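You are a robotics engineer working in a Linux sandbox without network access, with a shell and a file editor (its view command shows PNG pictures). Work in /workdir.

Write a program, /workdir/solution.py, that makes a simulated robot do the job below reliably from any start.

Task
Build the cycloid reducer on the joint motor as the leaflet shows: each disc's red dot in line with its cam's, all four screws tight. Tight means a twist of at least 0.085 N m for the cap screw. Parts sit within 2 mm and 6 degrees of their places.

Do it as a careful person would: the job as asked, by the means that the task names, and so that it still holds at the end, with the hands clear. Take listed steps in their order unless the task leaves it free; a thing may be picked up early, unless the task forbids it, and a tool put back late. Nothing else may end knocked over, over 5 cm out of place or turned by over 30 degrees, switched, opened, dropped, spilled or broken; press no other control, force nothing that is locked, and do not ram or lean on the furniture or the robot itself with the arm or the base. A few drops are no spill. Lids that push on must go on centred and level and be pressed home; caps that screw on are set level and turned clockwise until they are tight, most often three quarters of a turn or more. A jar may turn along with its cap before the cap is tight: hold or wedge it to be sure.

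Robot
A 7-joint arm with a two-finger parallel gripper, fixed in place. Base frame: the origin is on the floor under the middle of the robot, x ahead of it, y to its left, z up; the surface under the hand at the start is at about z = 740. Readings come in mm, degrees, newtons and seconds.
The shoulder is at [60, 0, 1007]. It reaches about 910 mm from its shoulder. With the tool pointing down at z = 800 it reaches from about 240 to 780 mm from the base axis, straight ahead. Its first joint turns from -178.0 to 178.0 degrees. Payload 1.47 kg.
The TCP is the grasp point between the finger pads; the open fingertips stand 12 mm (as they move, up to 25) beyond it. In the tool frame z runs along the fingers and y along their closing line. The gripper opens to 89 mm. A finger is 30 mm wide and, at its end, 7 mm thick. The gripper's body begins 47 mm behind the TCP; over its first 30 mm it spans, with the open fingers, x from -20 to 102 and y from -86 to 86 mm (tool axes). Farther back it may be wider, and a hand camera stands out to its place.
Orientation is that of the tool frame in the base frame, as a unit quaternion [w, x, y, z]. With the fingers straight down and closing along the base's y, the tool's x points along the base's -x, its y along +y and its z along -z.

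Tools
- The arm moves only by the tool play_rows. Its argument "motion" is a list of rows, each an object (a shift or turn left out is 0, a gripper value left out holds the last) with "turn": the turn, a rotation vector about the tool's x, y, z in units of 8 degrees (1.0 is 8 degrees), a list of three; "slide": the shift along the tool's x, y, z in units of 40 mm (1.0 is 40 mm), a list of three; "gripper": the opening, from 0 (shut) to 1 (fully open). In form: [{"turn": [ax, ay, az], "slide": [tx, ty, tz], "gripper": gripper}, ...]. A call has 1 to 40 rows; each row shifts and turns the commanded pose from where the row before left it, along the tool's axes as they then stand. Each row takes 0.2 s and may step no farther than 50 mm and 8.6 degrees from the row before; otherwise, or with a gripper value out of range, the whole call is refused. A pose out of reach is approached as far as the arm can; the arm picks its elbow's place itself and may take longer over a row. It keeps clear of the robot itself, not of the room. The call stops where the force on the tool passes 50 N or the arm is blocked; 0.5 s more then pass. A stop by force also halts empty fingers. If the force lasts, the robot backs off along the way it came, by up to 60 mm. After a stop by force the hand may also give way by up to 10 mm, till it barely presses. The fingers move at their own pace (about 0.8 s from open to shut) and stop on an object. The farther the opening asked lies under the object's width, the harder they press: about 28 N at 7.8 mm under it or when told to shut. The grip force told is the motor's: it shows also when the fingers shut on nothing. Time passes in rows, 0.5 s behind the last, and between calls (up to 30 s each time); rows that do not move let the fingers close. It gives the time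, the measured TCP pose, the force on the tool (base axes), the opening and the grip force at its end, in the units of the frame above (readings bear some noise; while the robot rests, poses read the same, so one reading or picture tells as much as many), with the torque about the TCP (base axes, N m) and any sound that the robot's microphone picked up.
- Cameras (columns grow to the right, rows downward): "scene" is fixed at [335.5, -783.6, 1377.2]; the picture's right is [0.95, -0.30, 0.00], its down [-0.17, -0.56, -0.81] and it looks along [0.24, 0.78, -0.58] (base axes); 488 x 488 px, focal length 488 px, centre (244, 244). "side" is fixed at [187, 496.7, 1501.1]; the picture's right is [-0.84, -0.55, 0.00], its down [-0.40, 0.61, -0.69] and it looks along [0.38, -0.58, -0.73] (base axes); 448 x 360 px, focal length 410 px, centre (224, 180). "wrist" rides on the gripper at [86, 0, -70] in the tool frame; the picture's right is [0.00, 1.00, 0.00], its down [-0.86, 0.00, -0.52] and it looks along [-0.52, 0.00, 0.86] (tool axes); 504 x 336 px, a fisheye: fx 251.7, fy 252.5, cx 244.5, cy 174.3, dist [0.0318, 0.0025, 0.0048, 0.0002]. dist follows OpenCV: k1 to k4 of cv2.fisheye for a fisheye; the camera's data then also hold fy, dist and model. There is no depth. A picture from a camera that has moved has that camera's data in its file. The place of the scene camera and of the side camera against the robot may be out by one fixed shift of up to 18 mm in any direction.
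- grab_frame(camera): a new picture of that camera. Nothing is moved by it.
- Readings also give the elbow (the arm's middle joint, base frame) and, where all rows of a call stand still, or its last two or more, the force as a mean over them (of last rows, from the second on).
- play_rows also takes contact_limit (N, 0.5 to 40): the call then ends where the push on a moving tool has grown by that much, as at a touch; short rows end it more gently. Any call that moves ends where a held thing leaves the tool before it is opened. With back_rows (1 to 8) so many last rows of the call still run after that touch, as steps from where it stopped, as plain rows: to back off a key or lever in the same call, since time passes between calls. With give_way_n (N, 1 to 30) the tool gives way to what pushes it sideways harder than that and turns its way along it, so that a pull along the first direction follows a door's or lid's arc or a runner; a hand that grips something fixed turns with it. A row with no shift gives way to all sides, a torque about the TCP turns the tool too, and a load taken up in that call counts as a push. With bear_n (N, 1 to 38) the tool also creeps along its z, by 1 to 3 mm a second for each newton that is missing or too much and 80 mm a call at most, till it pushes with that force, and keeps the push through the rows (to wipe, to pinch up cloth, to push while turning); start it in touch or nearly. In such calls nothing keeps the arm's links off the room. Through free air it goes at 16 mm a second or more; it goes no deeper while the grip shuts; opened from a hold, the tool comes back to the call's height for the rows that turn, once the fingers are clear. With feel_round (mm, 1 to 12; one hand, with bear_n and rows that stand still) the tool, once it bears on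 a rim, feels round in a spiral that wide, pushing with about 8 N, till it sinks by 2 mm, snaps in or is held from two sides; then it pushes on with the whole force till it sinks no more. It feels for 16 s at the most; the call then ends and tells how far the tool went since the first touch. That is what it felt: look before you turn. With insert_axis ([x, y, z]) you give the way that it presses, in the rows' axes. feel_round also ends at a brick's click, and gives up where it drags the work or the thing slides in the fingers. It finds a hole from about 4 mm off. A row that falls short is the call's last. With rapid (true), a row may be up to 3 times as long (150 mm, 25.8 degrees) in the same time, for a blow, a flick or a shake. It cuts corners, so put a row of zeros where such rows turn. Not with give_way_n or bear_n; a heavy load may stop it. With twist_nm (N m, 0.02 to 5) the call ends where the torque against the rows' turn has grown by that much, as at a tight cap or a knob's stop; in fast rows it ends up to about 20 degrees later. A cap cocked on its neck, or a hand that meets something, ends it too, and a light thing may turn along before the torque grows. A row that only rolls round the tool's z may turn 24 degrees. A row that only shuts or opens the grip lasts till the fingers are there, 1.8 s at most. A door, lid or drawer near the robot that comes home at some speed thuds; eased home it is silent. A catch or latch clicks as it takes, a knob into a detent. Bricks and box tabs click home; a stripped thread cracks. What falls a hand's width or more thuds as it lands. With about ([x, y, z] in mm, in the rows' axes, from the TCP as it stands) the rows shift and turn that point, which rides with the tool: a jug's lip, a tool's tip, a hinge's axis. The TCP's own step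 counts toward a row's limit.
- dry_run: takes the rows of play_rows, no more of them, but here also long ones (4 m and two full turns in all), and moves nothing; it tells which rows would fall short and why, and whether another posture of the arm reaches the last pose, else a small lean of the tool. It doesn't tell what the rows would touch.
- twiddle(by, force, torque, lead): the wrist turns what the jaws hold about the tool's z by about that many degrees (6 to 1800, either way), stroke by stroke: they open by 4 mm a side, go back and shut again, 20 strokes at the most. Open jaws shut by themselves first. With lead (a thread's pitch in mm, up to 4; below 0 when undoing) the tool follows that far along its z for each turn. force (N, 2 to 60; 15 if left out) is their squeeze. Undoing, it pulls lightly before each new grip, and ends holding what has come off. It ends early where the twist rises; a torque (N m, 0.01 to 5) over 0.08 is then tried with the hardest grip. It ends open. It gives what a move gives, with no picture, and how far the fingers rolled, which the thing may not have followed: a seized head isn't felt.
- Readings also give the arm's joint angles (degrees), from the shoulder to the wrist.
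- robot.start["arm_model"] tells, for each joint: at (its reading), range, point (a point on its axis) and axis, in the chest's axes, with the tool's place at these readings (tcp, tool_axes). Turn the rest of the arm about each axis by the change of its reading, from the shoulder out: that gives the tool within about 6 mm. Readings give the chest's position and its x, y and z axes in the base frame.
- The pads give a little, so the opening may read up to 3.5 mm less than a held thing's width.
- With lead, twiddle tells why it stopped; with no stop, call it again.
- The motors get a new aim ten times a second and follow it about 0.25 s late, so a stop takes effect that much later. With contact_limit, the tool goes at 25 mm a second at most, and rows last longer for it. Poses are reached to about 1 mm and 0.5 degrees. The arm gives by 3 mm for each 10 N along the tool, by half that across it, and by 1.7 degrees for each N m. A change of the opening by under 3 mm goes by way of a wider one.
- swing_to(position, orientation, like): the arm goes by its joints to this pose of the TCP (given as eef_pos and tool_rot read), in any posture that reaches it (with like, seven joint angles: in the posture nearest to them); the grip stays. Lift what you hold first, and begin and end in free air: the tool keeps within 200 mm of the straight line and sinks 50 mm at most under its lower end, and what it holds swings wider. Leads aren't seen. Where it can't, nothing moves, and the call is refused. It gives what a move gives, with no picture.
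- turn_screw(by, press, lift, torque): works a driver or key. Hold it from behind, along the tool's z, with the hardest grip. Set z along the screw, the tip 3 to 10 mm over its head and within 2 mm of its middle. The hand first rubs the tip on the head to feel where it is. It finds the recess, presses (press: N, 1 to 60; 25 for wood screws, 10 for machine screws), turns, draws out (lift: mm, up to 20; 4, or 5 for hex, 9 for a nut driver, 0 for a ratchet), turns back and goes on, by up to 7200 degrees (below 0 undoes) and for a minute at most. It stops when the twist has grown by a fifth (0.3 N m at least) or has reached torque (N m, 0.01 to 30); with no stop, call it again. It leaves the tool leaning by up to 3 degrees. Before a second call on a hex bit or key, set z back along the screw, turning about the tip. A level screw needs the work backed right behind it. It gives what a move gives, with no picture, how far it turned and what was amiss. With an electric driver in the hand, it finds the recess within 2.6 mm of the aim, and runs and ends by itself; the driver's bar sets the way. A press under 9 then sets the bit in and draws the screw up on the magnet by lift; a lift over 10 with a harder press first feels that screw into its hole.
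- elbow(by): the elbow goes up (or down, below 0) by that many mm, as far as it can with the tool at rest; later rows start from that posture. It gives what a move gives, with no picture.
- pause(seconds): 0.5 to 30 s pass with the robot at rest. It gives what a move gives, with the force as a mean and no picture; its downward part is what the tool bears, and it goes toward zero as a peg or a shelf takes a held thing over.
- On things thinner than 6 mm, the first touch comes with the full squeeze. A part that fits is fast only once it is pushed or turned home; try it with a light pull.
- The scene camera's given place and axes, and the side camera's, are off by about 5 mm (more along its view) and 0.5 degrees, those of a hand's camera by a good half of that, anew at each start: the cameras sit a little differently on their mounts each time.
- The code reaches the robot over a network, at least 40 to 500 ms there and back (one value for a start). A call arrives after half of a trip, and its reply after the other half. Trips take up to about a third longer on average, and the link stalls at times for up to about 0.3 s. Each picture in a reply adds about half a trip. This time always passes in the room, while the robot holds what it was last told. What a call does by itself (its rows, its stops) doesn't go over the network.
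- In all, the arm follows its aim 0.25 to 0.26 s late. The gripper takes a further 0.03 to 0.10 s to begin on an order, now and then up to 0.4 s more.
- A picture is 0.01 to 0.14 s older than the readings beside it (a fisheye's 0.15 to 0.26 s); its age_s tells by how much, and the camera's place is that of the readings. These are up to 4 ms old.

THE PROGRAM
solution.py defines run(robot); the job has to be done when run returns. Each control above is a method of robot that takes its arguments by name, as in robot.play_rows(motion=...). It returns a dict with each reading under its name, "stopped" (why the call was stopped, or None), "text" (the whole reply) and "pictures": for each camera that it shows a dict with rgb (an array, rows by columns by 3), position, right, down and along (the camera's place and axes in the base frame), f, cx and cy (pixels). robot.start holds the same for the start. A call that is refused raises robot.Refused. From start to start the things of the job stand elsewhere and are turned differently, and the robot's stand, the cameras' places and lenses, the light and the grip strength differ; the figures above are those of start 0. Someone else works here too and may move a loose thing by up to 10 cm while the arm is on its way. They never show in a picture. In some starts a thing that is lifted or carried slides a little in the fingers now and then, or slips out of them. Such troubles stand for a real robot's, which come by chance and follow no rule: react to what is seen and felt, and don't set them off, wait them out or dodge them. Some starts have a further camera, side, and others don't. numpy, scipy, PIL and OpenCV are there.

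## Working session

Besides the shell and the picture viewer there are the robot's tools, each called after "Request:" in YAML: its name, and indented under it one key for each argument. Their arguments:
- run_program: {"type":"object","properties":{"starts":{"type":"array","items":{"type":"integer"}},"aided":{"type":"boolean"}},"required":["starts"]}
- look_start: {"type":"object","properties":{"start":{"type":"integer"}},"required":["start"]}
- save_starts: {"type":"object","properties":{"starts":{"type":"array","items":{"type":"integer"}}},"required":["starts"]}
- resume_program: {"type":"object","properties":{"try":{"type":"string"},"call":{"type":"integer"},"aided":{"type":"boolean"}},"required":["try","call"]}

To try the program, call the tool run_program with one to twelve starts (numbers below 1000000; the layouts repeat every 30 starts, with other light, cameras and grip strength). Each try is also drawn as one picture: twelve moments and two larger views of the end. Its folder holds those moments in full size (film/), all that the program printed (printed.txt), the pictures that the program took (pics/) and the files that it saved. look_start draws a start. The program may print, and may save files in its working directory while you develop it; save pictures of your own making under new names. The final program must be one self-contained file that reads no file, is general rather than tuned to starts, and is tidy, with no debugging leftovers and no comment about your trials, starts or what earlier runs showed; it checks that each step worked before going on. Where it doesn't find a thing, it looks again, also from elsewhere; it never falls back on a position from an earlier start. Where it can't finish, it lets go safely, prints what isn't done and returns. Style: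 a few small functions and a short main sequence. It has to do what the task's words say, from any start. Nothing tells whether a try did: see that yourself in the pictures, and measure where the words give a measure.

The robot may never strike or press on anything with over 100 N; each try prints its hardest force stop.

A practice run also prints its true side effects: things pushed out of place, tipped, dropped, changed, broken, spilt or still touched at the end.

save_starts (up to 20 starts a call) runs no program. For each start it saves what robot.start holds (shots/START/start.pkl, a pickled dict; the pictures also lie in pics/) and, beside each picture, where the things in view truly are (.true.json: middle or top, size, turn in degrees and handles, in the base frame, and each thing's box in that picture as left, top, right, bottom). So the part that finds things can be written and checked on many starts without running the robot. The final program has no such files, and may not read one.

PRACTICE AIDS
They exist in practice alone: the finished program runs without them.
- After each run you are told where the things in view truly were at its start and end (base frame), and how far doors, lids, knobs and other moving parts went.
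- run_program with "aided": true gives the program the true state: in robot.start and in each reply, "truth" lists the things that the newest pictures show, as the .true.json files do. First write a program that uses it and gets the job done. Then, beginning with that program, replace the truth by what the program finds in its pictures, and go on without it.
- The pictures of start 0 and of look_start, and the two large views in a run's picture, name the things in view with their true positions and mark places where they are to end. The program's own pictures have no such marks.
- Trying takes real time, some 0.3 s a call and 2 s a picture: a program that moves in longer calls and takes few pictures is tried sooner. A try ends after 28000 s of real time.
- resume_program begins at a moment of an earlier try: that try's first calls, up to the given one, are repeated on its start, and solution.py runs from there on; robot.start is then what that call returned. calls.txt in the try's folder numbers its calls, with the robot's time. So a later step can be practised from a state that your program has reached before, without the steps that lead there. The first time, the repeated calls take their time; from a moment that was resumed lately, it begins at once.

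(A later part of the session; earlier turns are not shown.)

```bash
cd /workdir && cat mk.sh && wc -l src/*.py && cat src/a.py src/b.py src/c.py
```

```text
cd /workdir; cat src/a.py src/b.py src/c.py src/d.py src/e.py > clean.py
if [ "$1" = clean ]; then cp clean.py solution.py; else cat clean.py src/dev.py > solution.py; fi
python3 -m py_compile solution.py && wc -l clean.py
  121 src/a.py
  189 src/b.py
   82 src/c.py
  266 src/d.py
   81 src/dev.py
  229 src/e.py
  968 total
"""Builds the cycloid reducer on the joint motor. Lengths are in mm, angles in degrees."""
from collections import namedtuple
from contextlib import suppress

import cv2
import numpy as np
from scipy.optimize import least_squares
from scipy.spatial.transform import Rotation

TABLE, PLATE, CLEAR = 740.0, 802.0, 868.0       # heights: table top, motor plate, above everything
SCREW_DOWN = 851.0                              # the top of a tight screw
SHOULDER = np.array([60.0, 0.0, 1007.0])
CAMERA = np.array([86.0, 0.0, -70.0])           # in the tool frame
UP = np.array([0.0, 0.0, 1.0])
CELL = 1.5                                      # of the plans of the table
STANDING_TILT = 48                              # of a grip that can stand a lying part up

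# rim: radius and height of a round edge; width, tips: the grip and its height; period: the part's symmetry
Kind = namedtuple('Kind', 'name count radius height rim width tips period')
COVER = Kind('cover', 1, 58, 54, (20.3, 53.5), 52, 45.5, 90)
FLANGE = Kind('flange', 1, 25, 55, (25, 30.5), 24, 38, 90)
BEARING = Kind('bearing', 1, 20, 10, (17.6, 9.5), 40, 3.5, 1)
BRASS = Kind('brass cam', 1, 10, 10, (10, 9.5), 20, 2, 360)
BLACK = Kind('black cam', 1, 10, 10, (10, 9.5), 20, 2, 360)
DISC = Kind('disc', 2, 31, 10, (10.3, 10.3), 59.3, 2, 360)
ROLLER = Kind('roller', 8, 6, 44, (5.7, 43.5), 12, 33, 180)
SCREW = Kind('screw', 4, 5, 60, (4.5, 59.5), 10, 52, 1)
LYING_ROLLER = Kind('lying roller', 8, 22, 12, None, 12, 1.5, 180)
LYING_SCREW = Kind('lying screw', 4, 28, 10, None, 10, 1, 360)

# how far behind its middle a lying part is gripped, where its foot is, and the turn that stands it up
Lying = namedtuple('Lying', 'upright grip foot swing')
LYING = {LYING_ROLLER: Lying(ROLLER, 13, (22, 0, 6), 90), LYING_SCREW: Lying(SCREW, 24, (32, 0, 3), 87.7)}

Part = namedtuple('Part', 'kind xy turn score')
Pose = namedtuple('Pose', 'tcp heading tilt')
Hold = namedtuple('Hold', 'kind foot turn tilt')    # foot: in the tool frame; turn: from the hand's heading
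Seat = namedtuple('Seat', 'kind xy turn entry foot')


class Mishap(Exception):
    """A step went wrong in a way that another attempt may mend."""


class Stuck(Exception):
    """The job can't go on."""


# ---------------------------------------------------------------- geometry

def unit(angle):
    return np.stack([np.cos(np.radians(angle)), np.sin(np.radians(angle))], -1)


def bearing_of(vector):
    return np.degrees(np.arctan2(vector[1], vector[0]))


def wrap(angle, period=360):
    return (angle + period / 2) % period - period / 2


def azimuth(point):
    return bearing_of(point[:2] - SHOULDER[:2])


def apart(points, point):
    return np.linalg.norm(points[..., :2] - point[:2], axis=-1)


def at(xy, z):
    xy = np.asarray(xy, float)
    return np.concatenate([xy[..., :2], np.broadcast_to(z, xy.shape[:-1])[..., None]], -1)


def around(count, start=0.0):
    return unit(start + np.arange(count) * 360 / count)


def hand_axes(heading, tilt=0.0):
    """Fingers down, the camera's side towards heading, the fingers tilted to that side."""
    return Rotation.from_euler('ZYX', [heading, -tilt, 180], degrees=True).as_matrix()


def eye_pose(eye, heading, tilt):
    return Pose(eye - hand_axes(heading, tilt) @ CAMERA, heading, tilt)


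def raised(pose, rise):
    return pose._replace(tcp=pose.tcp + rise * UP)


def finger_reach(opening):
    """How far the fingertips stand beyond the TCP."""
    return np.sqrt(56.7 ** 2 - ((opening - 17) / 2) ** 2) - 31.7


def hand_points(opening):
    """Points on the undersides of the fingers, the gripper, its camera and the wrist."""
    side, tip = opening / 2, finger_reach(opening)
    faces = [(-15, 15, side, side + 7, tip), (-15, 15, side, side + 13, tip - 15), (-15, 15, side, side + 18, tip - 35),
             (-8, 8, side, side + 32, tip - 52), (-8, 8, side, side + 45, tip - 68), (-22, 22, 0, 50, -47),
             (-37, 37, 0, 50, -62), (76, 112, 0, 15, -58), (-57, 0, 0, 18, -77), (-55, 55, 0, 55, -125)]
    return np.array([(x, sign * y, z) for x0, x1, y0, y1, z in faces for sign in (-1, 1)
                     for x in np.linspace(x0, x1, 5) for y in np.linspace(y0, y1, 3)])


def overreach(pose):
    """1 where the pose is too far for the arm, -1 where it is too near, else 0."""
    down = hand_axes(pose.heading, pose.tilt)[:, 2]
    wrist = pose.tcp - 246.8 * down - SHOULDER
    span = np.hypot(wrist @ down, np.linalg.norm(np.cross(wrist, down)) - 76)
    return int(span > 628) - int(span < 170)


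def within_reach(pose):
    while overreach(pose):
        pose = pose._replace(tcp=pose.tcp - 2 * overreach(pose) * at(unit(azimuth(pose.tcp)), 0))
    return pose


# ---------------------------------------------------------------- pictures

class View:
    """A picture with its camera; mount is the camera's small turn and shift on its seat."""

    def __init__(self, picture, mount, opening=None):
        self.picture, self.mount = picture, mount
        self.clear = picture['rgb'].max(2) > 0
        if opening is not None:
            row, column = np.indices(self.clear.shape)
            aside = abs(column - picture['cx'])
            self.clear &= (row < 190) | (row < 315) & ((aside < 0.9 * opening) | (aside > opening + row - 165))

    def place(self):
        axes = np.column_stack([self.picture[name] for name in ('right', 'down', 'along')])
        turn = Rotation.from_rotvec(self.mount[:3], degrees=True).as_matrix()
        return self.picture['position'] + axes @ self.mount[3:], axes @ turn

    def project(self, points):
        lens, (eye, axes) = self.picture, self.place()
        x, y, z = np.moveaxis((points - eye) @ axes, -1, 0)
        scale = 1 / np.maximum(z, 1e-3)
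        if 'dist' in lens:
            off_axis = np.hypot(x, y) + 1e-9
            angle = np.arctan2(off_axis, z)
            scale = angle * np.polyval([*lens['dist'][::-1], 1], angle ** 2) / off_axis
        return np.stack([lens['f'] * x * scale + lens['cx'],
                         lens.get('fy', lens['f']) * y * scale + lens['cy']], -1)

    def sample(self, points):
        """The colours at a table of points, and which of them are in sight."""
        pixels = np.float32(self.project(points))
        colour = cv2.remap(np.float32(self.picture['rgb']), pixels, None, cv2.INTER_CUBIC, None, cv2.BORDER_REPLICATE)
        return colour.clip(0), cv2.remap(np.uint8(self.clear), pixels, None, cv2.INTER_NEAREST) > 0


def tones(colour):
    """Brightness, warmth (red over blue) and redness (against yellow), as logarithms."""
    red, green, blue = np.moveaxis(np.log(np.float32(colour) + 8), -1, 0)
    return np.array([(red + green + blue) / 3, red - blue, red - 2 * green + blue])


def grid(middle, half, step=CELL):
    line = np.arange(-half, half + step / 2, step)
    return np.stack(np.meshgrid(middle[0] + line, middle[1] + line), -1)


def disc(outer, inner=-1.0):
    distance = np.linalg.norm(grid((0, 0), np.ceil(outer / CELL) * CELL), axis=2)
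    return np.uint8((distance <= outer) & (distance > inner))


def ring(plan, outer, inner=-1.0):
    """Mean of a plan over a ring round each cell."""
    kernel = disc(outer, inner)
    return cv2.filter2D(np.float32(plan), -1, kernel / kernel.sum())


def opened(mask, radius):
    """The mask without what is narrower than a disc."""
    return np.uint8(depth(depth(mask) <= radius) <= radius) & np.uint8(mask)


def depth(mask):
    """How far each cell lies inside a mask."""
    return CELL * cv2.distanceTransform(np.uint8(mask), cv2.DIST_L2, cv2.DIST_MASK_PRECISE)


def beside(plan, offsets):
    """The values of a plan at these offsets from each cell."""
    return np.array([cv2.warpAffine(plan, np.float32([[1, 0, -x], [0, 1, -y]]), plan.shape[::-1],
                                    borderMode=cv2.BORDER_REPLICATE) for x, y in np.array(offsets) / CELL])


def blend(views, cells, z, score=lambda *planes: np.array(planes), doubt=1e-4):
    """Mean over the views of a score of their tones at height z; views from straight above count most."""
    total, weight = 0, doubt
    for view in views:
        eye = view.place()[0]
        colour, seen = view.sample(at(cells, z))
        share = seen * np.exp(-2 * ((cells - eye[:2]) ** 2).sum(2) / (eye[2] - z) ** 2)
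        total, weight = total + share * score(*tones(colour)), weight + share
    return np.float32(total / weight)


def edge_offsets(view, middle, z, radius, span):
    """In 36 directions, how far outside a level circle the sharpest edge lies."""
    offsets = np.arange(-span - 0.3, span + 0.35, 0.1)
    colour = np.sqrt(view.sample(at(middle + (radius + offsets[:, None]) * around(36)[:, None], z))[0] + 10)
    vivid = cv2.GaussianBlur(2 * colour - colour.mean(2, keepdims=True), (0, 1), 3)
    return offsets[3 + np.linalg.norm(np.gradient(vivid, axis=1), axis=2)[:, 3:-3].argmax(1)]


def fit_circle(view, middle, z, radius, reach=1.5):
    """Middle of a level round edge near the one given."""
    for span in (reach, 1.0, 1.0):
        edge = edge_offsets(view, middle, z, radius, span)
        fit = least_squares(lambda q: around(36) @ q[:2] + q[2] - edge, np.zeros(3), loss='cauchy', f_scale=0.3)
        middle = middle + fit.x[:2]
    return middle


def roundness(view, middle, z, radius):
    """The share of a level circle along which there is an edge."""
    edge = edge_offsets(view, middle, z, radius, 3.0)
    return max(np.mean(abs(edge - offset) < 0.45) for offset in np.arange(-1, 1.1, 0.25))


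def fit_holes(view, middle, turn, z, circle, radius):
    """Middle and turn of four holes on a circle."""
    for reach in (2.0, 1.0):
        holes = np.array([fit_circle(view, hole, z, radius, reach) for hole in middle + circle * around(4, turn)])
        middle = holes.mean(0)
        turn += np.mean(wrap(bearing_of((holes - middle).T) - turn, 90))
    return middle, turn


def dot_bearing(view, middle, z, radius):
    """The way from middle to a red dot about that far from it."""
    cells = grid(middle, radius + 4, 0.25)
    red, green, _ = np.moveaxis(cv2.GaussianBlur(view.sample(at(cells, z))[0], (0, 0), 2), 2, 0)
    redness = red - green
    band = abs(apart(cells, middle) - radius) < 1.5
    near = apart(cells, cells[band][redness[band].argmax()]) < 4
    weight = (redness[near] - (redness[band].max() + np.median(redness[band])) / 2).clip(0)
    return bearing_of(weight @ cells[near] / weight.sum() - middle)


# ---------------------------------------------------------------- the motor

def table_direction(view):
    """Azimuth of the middle of the blue table top."""
    light, warm, _ = tones(view.picture['rgb'])
    white = np.median(warm[light > np.percentile(light, 75)])
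    angles = np.arange(-150.0, 150.0)
    colour, seen = view.sample(at(SHOULDER[:2] + np.arange(330, 830, 5)[:, None, None] * unit(angles), TABLE))
    blue = seen & (tones(colour)[1] < white - 0.12)
    return np.percentile(angles[np.nonzero(blue)[1]], [3, 97]).mean()


def hole_pattern(dark, count, radius):
    """Per cell, the score and turn of a ring of dark holes with light between them."""
    turns = np.linspace(0, 360 / count, 12, endpoint=False)
    scores = np.array([np.sort(beside(dark, radius * around(count, turn)), 0)[:count // 3].mean(0)
                       - beside(dark, radius * around(count, turn + 180 / count)).mean(0) for turn in turns])
    return scores.max(0), turns[scores.argmax(0)]


def pits(light, warm, red):
    return cv2.morphologyEx(ring(light, 3), cv2.MORPH_BLACKHAT, disc(9)).clip(0, 0.25)


def find_plate(views, cells):
    """Middle of the eight holes in the motor's plate, the way to its red dot, and a score."""
    score, turn = hole_pattern(blend(views, cells, PLATE, pits, 0.1), 8, 35)
    best = np.unravel_index(score.argmax(), score.shape)
    ways = turn[best] + np.arange(0, 360, 45)
    rim = cells[best] + np.arange(41, 47)[:, None, None] * unit(np.ravel(ways[:, None] + np.arange(-4, 5)))
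    return cells[best], ways[blend(views, rim, PLATE)[2].max(0).argmax() // 9], score.max()


def plate_holes(middle, turn):
    """Roller holes, then screw holes."""
    return middle + np.vstack([35 * around(8, turn), 53.03 * around(4, turn + 45)])


def calibrate(views, middle, turn):
    """Fits the plate's place and the hand camera's mount (shared by the views) to the plate's holes."""
    mount, radii, z = views[0].mount, [6.9] * 8 + [3.6] * 4, PLATE - 0.7
    state = np.r_[mount, middle, turn]

    def misfit(q):
        mount[:] = q[:6]
        holes = at(plate_holes(q[6:8], q[8])[:count], z)
        errors = [view.project(holes) - found for view, found in zip(views, pixels)]
        return np.r_[np.ravel(errors) / 0.3, q[:3] / 0.3, q[3:6] / 3]

    for count, reach in ((8, 2.5), (12, 1.5), (12, 1.0)):
        pixels = []
        for view in views:
            holes = plate_holes(state[6:8], state[8])[:count]
            if count == 8:
                holes += find_plate([view], grid(middle, 60))[0] - middle
            found = [fit_circle(view, hole, z, radius, reach) for hole, radius in zip(holes, radii)]
            pixels.append(view.project(at(found, z)))
        state = least_squares(misfit, state, loss='soft_l1').x
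    return state[6:8], state[8], 0.3 * np.median(abs(misfit(state)))


# ---------------------------------------------------------------- the arm

class Arm:
    """The robot's calls, with the last readings and what the hand holds."""

    def __init__(self, robot):
        self.robot, self.mount, self.hold = robot, np.zeros(6), None
        self.read(robot.start)

    def read(self, reply):
        w, x, y, z = reply['tool_rot']
        self.reply, self.tcp, self.width = reply, np.array(reply['eef_pos'], float), reply['grip_width']
        self.axes = Rotation.from_quat([x, y, z, w]).as_matrix()
        self.heading = bearing_of(self.axes[:2, 1]) + 90
        self.tilt = np.degrees(np.arctan2(self.axes[2, 0], -self.axes[2, 2]))
        return reply['stopped']

    def play(self, rows, **options):
        stopped = self.read(self.robot.play_rows(motion=rows, **options))
        if self.hold and (self.width < self.hold.kind.width - 4 or 'left the tool' in (stopped or '')):
            name, self.hold = self.hold.kind.name, None
            self.play([{}] * 4)
            raise Mishap(f'the {name} slipped out of the fingers')
        return stopped

    def move(self, pose, opening=None, step=45, rest=0, **options):
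        """Goes in a straight line, rolling the way that keeps the last joint in its range."""
        tcp, heading, tilt = within_reach(pose)
        first = azimuth(self.tcp) + wrap(self.heading - azimuth(self.tcp))
        last = azimuth(tcp) + wrap(heading - azimuth(tcp))
        way = tcp - self.tcp
        count = int(max(np.linalg.norm(way) / step, np.hypot(last - first, tilt - self.tilt) / 7.5)) + 1
        rows, axes = [], self.axes
        for share in np.arange(1, count + 1) / count:
            after = hand_axes(first + share * (last - first), self.tilt + share * (tilt - self.tilt))
            rows.append({'slide': (way @ axes / count / 40).tolist(),
                         'turn': (Rotation.from_matrix(axes.T @ after).as_rotvec(degrees=True) / 8).tolist()})
            axes = after
        if opening is not None:
            rows[0]['gripper'] = opening / 89
        rows += [{}] * rest
        return any(self.play(rows[i:i + 40], **options) for i in range(0, len(rows), 40))

    def lift(self, rise, **options):
        return self.move(Pose(self.tcp + rise * UP, self.heading, self.tilt), **options)

    def travel(self, pose, opening=None, **options):
        """Goes to a pose by a way above everything on the table."""
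        height = CLEAR + (max(26, np.linalg.norm(self.hold.foot)) if self.hold else 26)
        if self.tcp[2] < height - 5:
            self.lift(height - self.tcp[2])
        if pose.tcp[2] < height - 5:
            self.move(pose._replace(tcp=at(pose.tcp, height)), opening)
        if self.move(pose, opening, **options):
            raise Mishap('the hand met something on its way')

    def settle(self, pose):
        """Takes out the error that a move leaves."""
        for gain in (1, 1 / 2, 1 / 3, 1 / 4):
            self.move(pose._replace(tcp=self.tcp + gain * (pose.tcp - self.tcp)))
            if apart(self.tcp, pose.tcp) < 0.35:
                break

    def grip(self, opening):
        self.hold = None
        self.play([{'gripper': opening / 89}])

    def twiddle(self, by):
        self.hold = None
        return self.read(self.robot.twiddle(by=by, force=20, torque=0.12, lead=0.3))

    def unwind(self, way):
        """Takes the posture with the elbow up and the camera outwards, well above the table."""
        self.lift(max(0, 1000 - self.tcp[2]))
        x, y, z, w = Rotation.from_matrix(hand_axes(way)).as_quat().tolist()
        place = at(SHOULDER[:2] + 400 * unit(way), 1030).tolist()
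        self.read(self.robot.swing_to(position=place, orientation=[w, x, y, z], like=[way, 0, 0, 110, 0, 70, 0]))

    def look(self):
        return View(self.robot.grab_frame(camera='wrist')['pictures']['wrist'], self.mount, self.width)
```

```bash
cd /workdir && cat src/d.py
```

```text
# ---------------------------------------------------------------- finding the parts

def bare_table(table):
    return lambda light, warm, red: (abs(warm - table[1] + 0.205) < 0.295) & (light > table[0] - 1)


def pale_spots(table):
    def score(light, warm, red):
        pale = ring(warm + light / 2, 2)
        steel = (ring(abs(red - table[2] - 0.05), 4.5) < 0.12) & (ring(light, 4) > table[0] - 0.35)
        return (steel * (ring(pale, 4.5) - np.sort(beside(pale, 9.5 * around(12)), 0)[-4])).clip(-0.05, 0.18)
    return score


def dark_spots(light, warm, red):
    return (np.sort(beside(light, 9 * around(12)), 0)[4] - ring(light, 4)).clip(0, 1)


def bars(plan, bare, half):
    """Per cell, the score and the way of a bright bar of that half length on the bare table."""
    turns, scores = np.arange(0, 180, 7.5), []
    for turn in turns:
        sides = 10 * around(2, turn + 90)
        ridge = np.minimum(plan - beside(plan, sides).max(0), beside(bare, sides).min(0))
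        along = beside(ridge, np.outer([*np.linspace(5 - half, half - 5, 5), -8 - half, half + 8], unit(turn)))
        scores.append(np.sort(along[:5], 0)[:2].mean(0) - along[5:].max(0).clip(0))
    return np.max(scores, 0), turns[np.argmax(scores, 0)]


def likeness(views, cells, table, bare):
    """For each kind, how much each cell looks like the middle of one (1 is just enough), and its turn."""
    light, warm, red = blend(views, cells, TABLE + 10)
    flange_warm, collar_light = blend(views, cells, TABLE + 31)[1], blend(views, cells, TABLE + 54)[0]
    holes = hole_pattern(-ring(light, 3), 4, 18.4)[0]
    pale, pale_ways = bars(ring(warm + light / 2, 3), bare, 22)
    dark, dark_ways = bars(-ring(blend(views, cells, TABLE + 5)[0], 2), bare, 28)
    return {LYING_ROLLER: pale_ways, LYING_SCREW: dark_ways}, {
        COVER: (ring(collar_light, 40, 23) - ring(collar_light, 19)) / 0.7,
        FLANGE: (ring(flange_warm, 34, 28) - ring(flange_warm, 24)) / 0.35,
        BEARING: (ring(red, 18, 14) - np.maximum(ring(red, 10), ring(red, 26, 22))) / 0.15,
        BRASS: np.minimum(ring(red, 18, 13) - ring(red, 9), ring(warm, 9) - ring(warm, 18, 13)) / 0.08,
        BLACK: np.minimum(ring(light, 17, 13) - ring(light, 9), 6 * (ring(red, 9, 3) - ring(red, 17, 12))) / 0.42,
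        DISC: np.minimum(holes, 3 * (ring(warm, 27, 12) - ring(warm, 38, 33))) / 0.24,
        LYING_SCREW: dark / 0.45,
        LYING_ROLLER: pale / 0.22,
        ROLLER: blend(views, cells, TABLE + 44, pale_spots(table), 0.1) / 0.095,
        SCREW: blend(views, cells, TABLE + 60, dark_spots, 0.1) / 0.55}


def scan(views, cells, table, room):
    """The loose parts in sight where there is room for them, and how surely each cell is bare table."""
    bare = blend(views, cells, TABLE + 4, bare_table(table), 0.1)
    sight = depth(blend(views, cells, TABLE + 30, lambda *_: 1.0, 0.1) > 0.4)
    ways, scores = likeness(views, cells, table, bare)
    parts = []
    for kind, score in scores.items():
        score = score * (sight > kind.radius + 8)
        if kind is not SCREW:
            score *= ring(bare, kind.radius + 15, kind.radius + 3) > 0.25
        for _ in range(kind.count + 3 * (kind.count > 2)):
            score *= room > min(0.7 * kind.radius, 15)
            best = np.unravel_index(score.argmax(), score.shape)
            if score[best] < 1:
                break
            parts.append(Part(kind, cells[best], ways[kind][best] if kind in ways else 0, score[best]))
            room = np.minimum(room, apart(cells, cells[best]) - kind.radius)
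    return parts, bare


def measure(view, kind, xy, foot=TABLE):
    """Middle and turn of a part that stands at about xy."""
    z, turn = foot + kind.rim[1], 0.0
    xy = fit_circle(view, xy, z, kind.rim[0], 3.5 if kind in (DISC, FLANGE, COVER) else 2.0)
    if kind in (BRASS, BLACK):
        turn = dot_bearing(view, xy, z, 6.4)
    elif kind is DISC:
        xy, turn = fit_holes(view, xy, dot_bearing(view, xy, z, 22) + 45, z, 18.4, 4.8)
        turn -= 45
    elif kind is COVER:
        light = tones(view.sample(at(xy + 53 * around(360).reshape(4, 90, 2), z - 10))[0])[0].sum(0)
        xy, turn = fit_holes(view, xy, np.argmin(light + np.roll(light, 2) + np.roll(light, -2)), z - 10, 53, 3.6)
        turn -= 45
    return xy, turn


def measure_lying_screw(view, xy, turn):
    """Its middle, and the way from its head to its tip."""
    cells = grid(xy, 40, 0.5)
    light = tones(view.sample(at(cells, TABLE + 4))[0])[0]
    inside = (abs((cells - xy) @ unit(turn)) < 35) & (abs((cells - xy) @ unit(turn + 90)) < 10)
    bar = cells[inside & (light < np.percentile(light[inside], 70) - 0.3)]
    turn = bearing_of(np.linalg.eigh(np.cov(bar.T))[1][:, 1])
    along = (bar - bar.mean(0)) @ unit(turn)
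    first, last = np.percentile(along, [1, 99])
    return (bar.mean(0) + (first + last) / 2 * unit(turn),
            turn + 180 * (np.sum(along > last - 7) > np.sum(along < first + 7)))


def pin_turn(view, foot, heading):
    """Turn of a held flange, from the pins that show past its rim against the table."""
    cells = grid(foot, 30, 0.3)
    light, warm, _ = tones(view.sample(at(cells, foot[2] + 1))[0])
    ahead = (cells - foot[:2]) @ unit(heading) > 5
    beyond = ahead & (abs(apart(cells, foot) - 25) < 3)
    light, warm = light - np.median(light[beyond]), warm - np.median(warm[beyond])
    shown = ahead & (cv2.erode(np.uint8(warm > -0.15), np.ones((5, 5))) > 0)
    cells, odd = cells[shown], (abs(light) + abs(warm))[shown].clip(0, 0.15)

    def score(turn):
        gap = np.min([apart(cells, pin) for pin in foot[:2] + 18.4 * around(4, turn + 45)], 0)
        return (odd[gap < 2.5] - odd[abs(gap - 4.5) < 1.5].mean()).sum() / np.sqrt((gap < 2.5).sum() + 30)
    return max(np.arange(0, 90, 0.5), key=score)


# ---------------------------------------------------------------- the bench

class Bench:
    """What is known of the table: the motor, the heights of the fixed things, the loose parts."""

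    def __init__(self, arm):
        self.arm, self.sweeps, self.socket = arm, 0, None
        self.way = table_direction(View(arm.robot.start['pictures']['scene'], np.zeros(6)))
        self.cells = grid(SHOULDER[:2] + 520 * unit(self.way), 560)
        views = self.find_motor()
        self.table = np.median(blend(views, grid(self.motor, 150, 5), TABLE).reshape(3, -1), 1)
        self.chart(views)

    def sweep(self):
        """Pictures of the whole table, each time from other places."""
        shift, self.sweeps = (0, 8, -8)[self.sweeps % 3], self.sweeps + 1
        self.arm.unwind(self.way)
        views = []
        for radius, tilt, first, count in ((345, 8, -58, 6), (470, 15, 50, 6), (600, 28, -42, 7)):
            for way in self.way + shift + np.linspace(first, -first, count):
                self.arm.move(Pose(at(SHOULDER[:2] + (radius + 2 * shift) * unit(way), 940), way, tilt), 0, rest=1)
                views.append(self.arm.look())
        return views

    def find_motor(self):
        """Finds the motor's plate, and tunes the hand camera on it."""
        for _ in range(3):
            views = self.sweep()
            middle, turn, score = find_plate(views, self.cells)
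            if score < 0.1:
                continue
            close = []
            for heading, ahead, aside, z, tilt in (
                    (0, 0, 0, 1040, 15), (0, 0, 70, 970, 15), (0, 60, 0, 960, 0), (0, 0, -70, 970, 15),
                    (110, 15, 60, 970, 12), (110, 15, -50, 970, 12), (-110, 15, 50, 970, 12), (-110, 15, -60, 970, 12)):
                heading += azimuth(middle)
                eye = at(middle + ahead * unit(heading) + aside * unit(heading + 90), z)
                self.arm.move(eye_pose(eye, heading, tilt), 89, rest=2)
                close.append(self.arm.look())
            self.motor, self.turn, misfit = calibrate(close, *find_plate(close[:1], grid(middle, 70))[:2])
            if misfit < 0.5:
                return views
        raise Stuck('the motor was not found')

    def chart(self, views):
        """Lists the loose parts and maps the heights of all else."""
        room = np.minimum(apart(self.cells, self.motor) - 56, 870 - apart(self.cells, SHOULDER))
        parts, bare = scan(views, self.cells, self.table, room)
        _, patches, sizes, _ = cv2.connectedComponentsWithStats(opened(bare > 0.3, 8))
        open_table = np.uint8(patches == 1 + sizes[1:, -1].argmax())
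        self.top = cv2.fillConvexPoly(0 * open_table, cv2.convexHull(cv2.findNonZero(open_table)), 1) > 0
        leaflet = opened((open_table == 0) & (apart(self.cells, SHOULDER) > apart(self.motor, SHOULDER) + 60), 30)
        orange = blend(views, self.cells, 855, lambda light, warm, red: warm > self.table[1] + 0.5, 0.02) > 0.4
        fixed = (bare < 0.3) & self.top
        self.usable = (depth(leaflet == 0) > 6) & (depth(~self.top) < 8)
        self.parts = [part for part in parts if self.usable[self.index(part.xy)]]
        for part in self.parts:
            fixed &= (part.kind is SCREW) | (apart(self.cells, part.xy) > part.kind.radius + 3)
        fixed = opened(fixed, 5)
        self.heights = TABLE + np.max([
            25 * fixed, 1.5 * depth(leaflet), 125 * cv2.dilate(opened(orange & (depth(self.top) > 60), 5), disc(10)),
            *(40 * fixed * (apart(self.cells, part.xy) < 35) for part in self.parts if part.kind is SCREW),
            *(rise * (apart(self.cells, self.motor) < radius) for rise, radius in ((120, 28), (108, 60)))], 0)

    def index(self, points):
        """The rows and columns of the cells under these points."""
        return tuple(np.rint((points[..., 1::-1] - self.cells[0, 0, ::-1]) / CELL).astype(int).clip(0, len(self.cells) - 1).T)

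    def risks(self, poses, opening, ignore=None):
        """For each pose, how near the hand comes to anything: 0 is well clear, 0.5 touches."""
        heights = self.heights
        for part in self.parts:
            if part is not ignore:
                heights = np.maximum(heights, (TABLE + part.kind.height) * (apart(self.cells, part.xy) < part.kind.radius))
        hand, blur = hand_points(opening), np.vstack([radius * around(8, 15 * radius) for radius in (2, 4, 7)])
        for pose in poses:
            points = pose.tcp + hand @ hand_axes(pose.heading, pose.tilt).T
            hits = (heights[self.index(points[:, None, :2] + blur)] > points[:, 2] - 1).mean(0)
            yield hits.max() + hits.sum() / 50

    def safest(self, choices, opening, ignore=None):
        """The best of some (cost, pose) that the arm reaches."""
        choices = [(cost, pose) for cost, pose in choices if not overreach(raised(pose, 50))
                   and not overreach(pose) and abs(wrap(pose.heading - azimuth(pose.tcp))) < 140]
        if not choices:
            raise Mishap('a part is out of reach')
        costs = [cost + risk + abs(wrap(pose.heading - azimuth(pose.tcp))) / 3000
                 for (cost, pose), risk in zip(choices, self.risks([pose for _, pose in choices], opening, ignore))]
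        return choices[np.argmin(costs)][1]

    def free_spot(self, near):
        """A bare place in easy reach."""
        room = depth(self.top & (self.heights == TABLE))
        for part in self.parts:
            room = np.minimum(room, apart(self.cells, part.xy) - part.kind.radius)
        worth = room.clip(0, 90) - apart(self.cells, near) / 20 - abs(apart(self.cells, SHOULDER) - 500).clip(110)
        return self.cells[np.unravel_index(worth.argmax(), worth.shape)]

    def look_round(self, xy):
        """Brings the list of parts up to date round a place."""
        way, views = azimuth(xy), []
        for aside in (50, -50):
            eye = at(xy + aside * unit(way + 90), 1000)
            self.arm.travel(eye_pose(eye, way, np.interp(apart(xy, SHOULDER), (400, 750), (12, 25))), 89, rest=1)
            views.append(self.arm.look())
        cells = grid(xy, 150)
        room = np.minimum(apart(cells, self.motor) - 56, 80 - apart(cells, xy))
        found = [part for part in scan(views, cells, self.table, room)[0] if self.usable[self.index(part.xy)]]
        self.parts = found + [old for old in self.parts if (apart(old.xy, xy) > 60 or old.kind in (ROLLER, SCREW))
                              and all(apart(old.xy, new.xy) > 10 for new in found)]

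    def look_down(self, xy, top):
        """A picture from straight above a place, from as low as is safe."""
        choices = [(z / 2000 + tilt / 1000 + apart(pose.tcp, within_reach(pose).tcp) / 200, within_reach(pose))
                   for z in (max(top + 135, 915), 950, 1000) for tilt in (12, 25) for turn in (0, -50, 50, -100, 100)
                   for pose in [eye_pose(at(xy, z), azimuth(xy) + turn, tilt)]]
        self.arm.travel(self.safest(choices, 89), 89, rest=2)
        return self.arm.look()

    def examine(self, part):
        """The part as measured from close by, or None if it isn't there."""
        kind = part.kind
        if kind is LYING_ROLLER:
            return part
        view = self.look_down(part.xy, TABLE + kind.height)
        xy, turn = measure_lying_screw(view, part.xy, part.turn) if kind is LYING_SCREW else measure(view, kind, part.xy)
        self.parts = [other for other in self.parts if other is not part]
        if kind not in (ROLLER, SCREW) or roundness(view, xy, TABLE + kind.rim[1], kind.rim[0]) > 0.4:
            self.parts.append(part._replace(xy=xy, turn=turn))
            return self.parts[-1]

    def find(self, kind):
        """A part of this kind, standing or lying, as just seen and measured."""
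        def known():
            return [part for part in self.parts if (LYING[part.kind].upright if part.kind in LYING else part.kind) is kind]

        if abs(self.arm.reply['joint angles'][2]) > 70:
            self.arm.unwind(azimuth(self.arm.tcp))
        for attempt in range(3):
            if attempt:
                self.chart(self.sweep())
            for _ in range(8):
                if not known():
                    break
                guess = max(known(), key=lambda part: part.score).xy
                self.look_round(guess)
                part = min(known(), key=lambda part: apart(part.xy, guess), default=None)
                if part and apart(part.xy, guess) < 25 and (part := self.examine(part)):
                    return part
        raise Stuck(f'no {kind.name} was found')
```

```bash
cd /workdir && cat src/e.py src/dev.py
```

```text
# ---------------------------------------------------------------- handling

def grasps(part, seat):
    """(cost, pose) of the ways to grip a part; only a plain one from above serves to put it in."""
    kind = part.kind
    for tilt, shift in ((0, 0), (0, 9), (0, -9), (15, -12), (25, -12), (35, -12), (STANDING_TILT, -12)):
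        for i, heading in enumerate(part.turn + np.linspace(0, 360, {LYING_SCREW: 1, LYING_ROLLER: 2, DISC: 14}.get(kind, 36), False)):
            contact, cost = part.xy, 0.3 * (shift != 0) + tilt / 400
            if kind in LYING:
                contact, cost = part.xy - LYING[kind].grip * unit(heading), 0.3 * (tilt != STANDING_TILT)
            elif kind is DISC and shift:
                contact = part.xy + (-1) ** i * 6.8 * unit(heading)
            elif kind is DISC:
                heading += 90
            if not shift and abs(wrap(seat.turn + heading - part.turn - azimuth(seat.xy), kind.period)) > 135:
                continue
            pad = at(contact, TABLE + kind.tips + 3 * np.sin(np.radians(tilt)))
            yield cost, Pose(pad - hand_axes(heading, tilt) @ [shift, 0, finger_reach(kind.width)], heading, tilt)


def pick(arm, bench, part, seat):
    """Grips a part where it stands."""
    kind, opening = part.kind, part.kind.width + 9
    pose = bench.safest(grasps(part, seat), opening, part)
    above = raised(pose, kind.height - kind.tips + 5)
    arm.travel(raised(above, 35), opening)
    blocked = arm.move(above, step=5, contact_limit=5)
    if not blocked:
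        arm.settle(above)
        blocked = arm.move(pose, step=4, contact_limit=5)
    if blocked and arm.tcp[2] > pose.tcp[2] + 4:
        raise Mishap(f'the fingers did not get down beside the {kind.name}')
    arm.grip(kind.width - 10)
    if abs(arm.width - kind.width) > 2.5:
        arm.grip(opening)
        raise Mishap(f'the grip missed the {kind.name}')
    bench.parts = [other for other in bench.parts if other is not part]
    bench.socket = part.xy if kind is SCREW else bench.socket
    foot = (at(part.xy, TABLE) - arm.tcp) @ arm.axes * [1, 0, 1]
    turn = part.turn - arm.heading
    if kind is DISC:
        xy, turn = measure(arm.look(), kind, part.xy)
        foot, turn = (at(xy, TABLE) - arm.tcp) @ arm.axes, turn - arm.heading
    arm.hold = Hold(kind, foot, turn, pose.tilt)


def set_down(arm, bench):
    """Stands what the hand holds on a free place, a screw in the rack."""
    kind, foot, _, tilt = arm.hold
    if kind in LYING and tilt == STANDING_TILT:
        lying = LYING[kind]
        kind, foot, tilt = lying.upright, foot + lying.foot @ hand_axes(0, tilt), tilt - lying.swing
    spot = bench.socket if kind is SCREW else bench.free_spot(arm.tcp)
    pose = bench.safest([(0, Pose(at(spot, TABLE) - hand_axes(heading, tilt) @ foot, heading, tilt))
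                         for heading in range(0, 360, 20)], kind.width + 12)
    arm.travel(raised(pose, 70))
    if kind is SCREW:
        sink(arm, raised(pose, 12), 24)
    elif not arm.move(raised(pose, 10), step=5, contact_limit=4):
        arm.move(raised(pose, -8), step=2, contact_limit=3)
    arm.grip(kind.width + 12)
    arm.lift(kind.height, step=10)
    bench.parts.append(Part(kind, spot, 0, np.inf))


def fetch(arm, bench, seat):
    """Gets the part for a seat into a plain grip from above, by way of a free place if need be."""
    for _ in range(4):
        pick(arm, bench, bench.find(seat.kind), seat)
        if arm.hold.kind is seat.kind and arm.hold.tilt == 0 and abs(arm.hold.foot[0]) < 5:
            break
        set_down(arm, bench)
    else:
        raise Mishap(f'the {seat.kind.name} could not be gripped from above')
    if seat.kind is FLANGE:
        spot = bench.free_spot(arm.tcp)
        arm.travel(Pose(at(spot + 45 * unit(azimuth(spot)), CLEAR + arm.hold.foot[2]), azimuth(spot), 0), rest=2)
        turn = pin_turn(arm.look(), arm.tcp + arm.axes @ arm.hold.foot, arm.heading)
        arm.hold = arm.hold._replace(turn=turn - arm.heading)
    elif seat.kind is ROLLER:
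        arm.hold = arm.hold._replace(turn=90)


def sink(arm, home, entry):
    """Lowers the held part into a seat that begins that far above home, easing it in where it catches."""
    if not arm.move(raised(home, entry + 3), step=5, contact_limit=5):
        arm.settle(raised(home, entry + 3))
    down = (-UP @ arm.axes).tolist()

    def gap():
        return arm.tcp[2] - home.tcp[2]

    for _ in range(5):
        start = gap()
        arm.lift(-5 - start, step=2, contact_limit=5)
        caught = gap()
        if 1.2 < caught < entry - 1.5:
            arm.play([{}] * 6, bear_n=9, give_way_n=1.5, insert_axis=down)
        if gap() > max(3, caught - 1):
            arm.play([{}] * 3, bear_n=10, feel_round=3, insert_axis=down)
        if gap() < 1.2 or gap() > start - 1 or apart(arm.tcp, home.tcp) > 4:
            break
    return abs(gap()) < 3 and apart(arm.tcp, home.tcp) < 4


def insert(arm, seat):
    """Puts the held part on its seat; gives the hand's pose there."""
    kind, foot, turn, _ = arm.hold
    way = azimuth(seat.xy) + 75 * (kind is SCREW)
    heading = way + wrap(seat.turn - turn - way, kind.period)
    for twist in (0, 3, -3, 6, -6) if kind in (FLANGE, BRASS, BLACK) else (0, 0):
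        home = Pose(at(seat.xy, seat.foot) - hand_axes(heading + twist) @ foot, heading + twist, 0)
        arm.travel(raised(home, CLEAR - seat.foot))
        if sink(arm, home, seat.entry - seat.foot):
            return home
        arm.lift(home.tcp[2] + seat.entry + 3 - seat.foot - arm.tcp[2], step=5)
    raise Mishap(f'the {kind.name} did not go in')


def square_cam(arm, grip, flat):
    """Leans the held disc, and so its cam, on the shaft's flat and slides it up and down: the cam turns true."""
    strokes = [{'slide': [0, 0, step / 40]} for step in (-2, -2, 2, 2) * 2]
    arm.play([{}] * 5 + strokes, bear_n=7, give_way_n=1, insert_axis=(at(-unit(flat), 0) @ arm.axes).tolist())
    arm.settle(grip)


def regrip(arm, kind, grip):
    """Takes hold of a part on its seat; tells whether it is there."""
    arm.travel(raised(grip, kind.height - kind.tips + 6), kind.width + 9)
    arm.settle(raised(grip, kind.height - kind.tips + 6))
    arm.move(grip, step=4, contact_limit=5)
    arm.grip(kind.width - 10)
    return abs(arm.width - kind.width) < 2.5 and arm.tcp[2] < grip.tcp[2] + 3


def align(arm, bench, seat, grip):
    """Lets go of a seated cam, disc or cover, looks, and grips it again till it is turned right."""
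    kind, grip = seat.kind, grip._replace(tcp=at(grip.tcp, arm.tcp[2] + 0.5))
    for attempt in range(5):
        if kind is DISC:
            square_cam(arm, grip, bench.turn)
        arm.grip(kind.width + 9)
        view = bench.look_down(seat.xy, seat.foot + kind.height)
        xy, turn = measure(view, kind, seat.xy, seat.foot)
        error = wrap(turn - seat.turn, kind.period)
        cam_error = kind is DISC and wrap(dot_bearing(view, (xy + seat.xy) / 2, seat.foot + 10, 6.4) - seat.turn)
        if apart(xy, seat.xy) > 2:
            break
        if abs(error) < {DISC: 2, COVER: 0.8}.get(kind, 2.5) * (1 + attempt / 5) and abs(cam_error) < 3 + attempt / 2:
            return
        if not regrip(arm, kind, grip):
            break
        grip = grip._replace(heading=grip.heading - error)
        arm.move(grip)
    arm.grip(kind.width + 9)
    raise Stuck(f'the {kind.name} does not sit right')


def tighten(arm, grip):
    """Turns a started screw with the fingers till it is tight, and feels that its head is down."""
    for _ in range(3):
        if not regrip(arm, SCREW, raised(grip, -2)):
            break
        if any('torque asked for' in (arm.twiddle(1800) or '') for _ in range(5)):
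            arm.lift(18, step=10)
            arm.grip(0)
            arm.lift(-20, step=2, contact_limit=3)
            if arm.tcp[2] - finger_reach(0) < SCREW_DOWN + 2:
                return
    arm.grip(SCREW.width + 9)
    raise Stuck('a screw does not get tight')


def fit(arm, bench, seat):
    """Fetches a part and builds it in, starting over after a mishap."""
    for attempt in range(6):
        try:
            if arm.hold:
                set_down(arm, bench)
            if attempt:
                bench.chart(bench.sweep())
            fetch(arm, bench, seat)
            grip = insert(arm, seat)
            break
        except Mishap as mishap:
            print(f'Trying again: {mishap}.')
    else:
        raise Stuck(f'the {seat.kind.name} could not be fitted')
    if seat.kind is SCREW:
        arm.twiddle(720)
    elif seat.kind in (BRASS, BLACK, DISC, COVER):
        align(arm, bench, seat, grip)
    else:
        arm.grip(seat.kind.width + 6)
    arm.lift(20, step=10)
    return grip


def seats(motor, turn):
    """The leaflet's steps in their order; turn is the way to the red dot on the motor's plate."""
    holes, offset = plate_holes(motor, turn), 2 * unit(turn)
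    return [Seat(BRASS, motor + offset, turn, 832, PLATE),
            Seat(DISC, motor + offset, turn, 812.4, PLATE),
            Seat(BLACK, motor - offset, turn + 180, 832, 812.4),
            Seat(DISC, motor - offset, turn + 180, 822.8, 812.4),
            *(Seat(ROLLER, hole, bearing_of(hole - motor), 822.4, 792) for hole in holes[[0, 4, 2, 6, 1, 5, 3, 7]]),
            Seat(FLANGE, motor, turn, 822.4, 803.5),
            Seat(BEARING, motor, turn, 858.5, 834.5),
            Seat(COVER, motor, turn, 838, PLATE),
            *(Seat(SCREW, hole, turn, 842, 798) for hole in holes[[8, 10, 9, 11]])]


def run(robot):
    arm, bench, done = Arm(robot), None, []
    try:
        bench = Bench(arm)
        for seat in seats(bench.motor, bench.turn):
            done.append(fit(arm, bench, seat))
        for grip in done[-SCREW.count:]:
            tighten(arm, grip)
        print('The reducer is built.')
    except (Stuck, Mishap, robot.Refused) as trouble:
        left = [seat.kind.name for seat in seats(np.zeros(2), 0)[len(done):]]
        print(f'Not finished: {trouble}. Not done:', ', '.join([*left, 'tightening the screws']))
        with suppress(Mishap, robot.Refused):
            if arm.hold:
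                set_down(arm, bench)
    arm.grip(min(89, arm.width + 5))
    arm.lift(max(0, 1000 - arm.tcp[2]))


import pickle, time, traceback
LOG=open('log.txt','w'); SHOTS=[]; TAG=['']; ARM=[None]; TRUTH=[None]
def fmt(x):
    if isinstance(x,Kind): return x.name.replace(' ','_')
    if isinstance(x,(Arm,Bench,View)): return ''
    if isinstance(x,np.ndarray): return '['+' '.join('%.1f'%v for v in x.ravel()[:8])+']'
    if isinstance(x,(float,np.floating)): return '%.1f'%x
    if isinstance(x,(tuple,list)): return '('+' '.join(fmt(v) for v in x[:20])+')'
    return str(x)
def log(*a): print('%6.1f #%d'%(ARM[0].reply['t'] if ARM[0] else 0,CALLS[0]),*[fmt(x) for x in a],file=LOG,flush=True)
CALLS=[0]
class Counted:
    def __init__(s,r): s.r=r; s.start=r.start; s.Refused=r.Refused
    def __getattr__(s,n):
        def f(**k):
            r=getattr(s.r,n)(**k); CALLS[0]+=1
            for l in r.get('text','').split('\n'):
                if any(w in l for w in ('thud','click','crack','sound')): log('    sound',l[:200])
            U=r.get('truth') if isinstance(r,dict) else None
            if U: TRUTH[0]=U['things'] if isinstance(U,dict) else U
            if n in('twiddle',) or 'bear_n' in k or (r.get('stopped') and 'changed by as much' not in r['stopped']):
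                log('   ',n,{a:b for a,b in k.items() if a!='motion'},np.array(r['eef_pos']),'F',np.array(r['force']),'w',r['grip_width'],r.get('fingers rolled',''),(r['stopped'] or '')[:90 if n!='twiddle' else 300])
            elif 'contact_limit' in k: log('    touch' if r['stopped'] else '    free',np.array(r['eef_pos']),'F',np.array(r['force']))
            return r
        return f
def near(xy,kind=None):
    T=[t for t in TRUTH[0] or [] if kind is None or kind.name.split()[-1] in t['name'] and (kind not in (BRASS,BLACK) or kind.name in t['name'])]
    if not T: return ''
    t=min(T,key=lambda t:apart(np.array(t['centre']),xy)); return 'true',np.array(t['centre'])-at(xy,0),t['yaw'],t['tilt'],t.get('foot_top_z')
def _look(self):
    c=self.robot.grab_frame(camera='wrist')['pictures']['wrist']
    SHOTS.append(dict(c,rgb=c['rgb'].copy(),tcp=self.tcp,R=self.axes,tag=TAG[0],truth=TRUTH[0],width=self.width,mount=self.mount.copy(),t=self.reply['t']))
    return View(c,self.mount,self.width)
Arm.look=_look
def trace(owner,name,after):
    f=getattr(owner,name) if owner else globals()[name]
    def g(*a,**k):
        old=TAG[0]; TAG[0]=name
        try: r=f(*a,**k)
        except Exception as e: log('!',name,repr(e)); raise
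        finally: TAG[0]=old
        x=after(r,*a)
        if x: log(*x)
        return r
    setattr(owner,name,g) if owner else globals().__setitem__(name,g)
_init=Arm.__init__
def init(self,robot): _init(self,robot); ARM[0]=self
Arm.__init__=init
trace(Bench,'sweep',lambda r,b:('sweep',b.way))
trace(None,'calibrate',lambda r,*a:('calib %.2f %.2f %.2f %.3f'%(*r[0],r[1],r[2]),a[0][0].mount.round(2).tolist()))
trace(Bench,'find_motor',lambda r,b:None)
trace(Bench,'chart',lambda r,b,v:('chart',' '.join('%s%s%.1f'%(p.kind.name[:3],fmt(p.xy.round()).replace('.0',''),p.score) for p in b.parts)))
trace(Bench,'look_round',lambda r,b,xy:('  round',xy,'shot',len(SHOTS)-2,' '.join('%s%s%.1f'%(p.kind.name[:3],fmt(p.xy-xy),p.score) for p in b.parts if apart(p.xy,xy)<70)))
trace(Bench,'look_down',lambda r,b,xy,top:None)
trace(Bench,'find',lambda r,b,k:('  find',r.kind,r.xy,r.turn,'shot',len(SHOTS)-1,*near(r.xy,r.kind)))
trace(Bench,'safest',lambda r,b,c,o,*i:o!=89 and ('  pose',r.tcp,'rel %.0f'%wrap(r.heading-azimuth(r.tcp)),'t',r.tilt,'risk %.2f'%next(b.risks([r],o,*i))))
trace(None,'pick',lambda r,a,*_:('  held',a.hold,'w',a.width,np.array(a.reply['joint angles']).round()))
trace(None,'set_down',lambda r,a,b:('  set down',b.parts[-1].xy))
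trace(None,'pin_turn',lambda r,v,foot,h:('  pins',r,'shot',len(SHOTS)-1,*near(foot,FLANGE)))
trace(None,'sink',lambda r,a,home,e:('  sink',bool(r),a.tcp-home.tcp,'rel %.0f'%wrap(a.heading-azimuth(a.tcp))))
trace(None,'measure',lambda r,v,k,xy,*f:f and ('  seated',r[0]-xy,r[1],'shot',len(SHOTS)-1,*near(xy,k)))
trace(None,'fit',lambda r,a,b,s:('FIT',s.kind))
trace(Arm,'unwind',lambda r,a,w:('  unwind',np.array(a.reply['joint angles']).round()))
_play=Arm.play
def play(self,rows,**k):
    h=self.hold
    try: return _play(self,rows,**k)
    except Mishap:
        log('SLIP',h.kind,self.tcp,TAG[0]); self.robot.grab_frame(camera='scene')
        log('SLIP truth',[(t['centre'],t['yaw'],t['tilt']) for t in TRUTH[0] or [] if h.kind.name.split()[-1] in t['name']]); raise
Arm.play=play
_run=run
def run(robot):
    try: _run(Counted(robot))
    except Exception: log(traceback.format_exc()); raise
    finally:
        log('END')
        for c in SHOTS: c['rgb']=cv2.imencode('.png',c['rgb'])[1]
        pickle.dump(SHOTS,open('shots.pkl','wb'))
```

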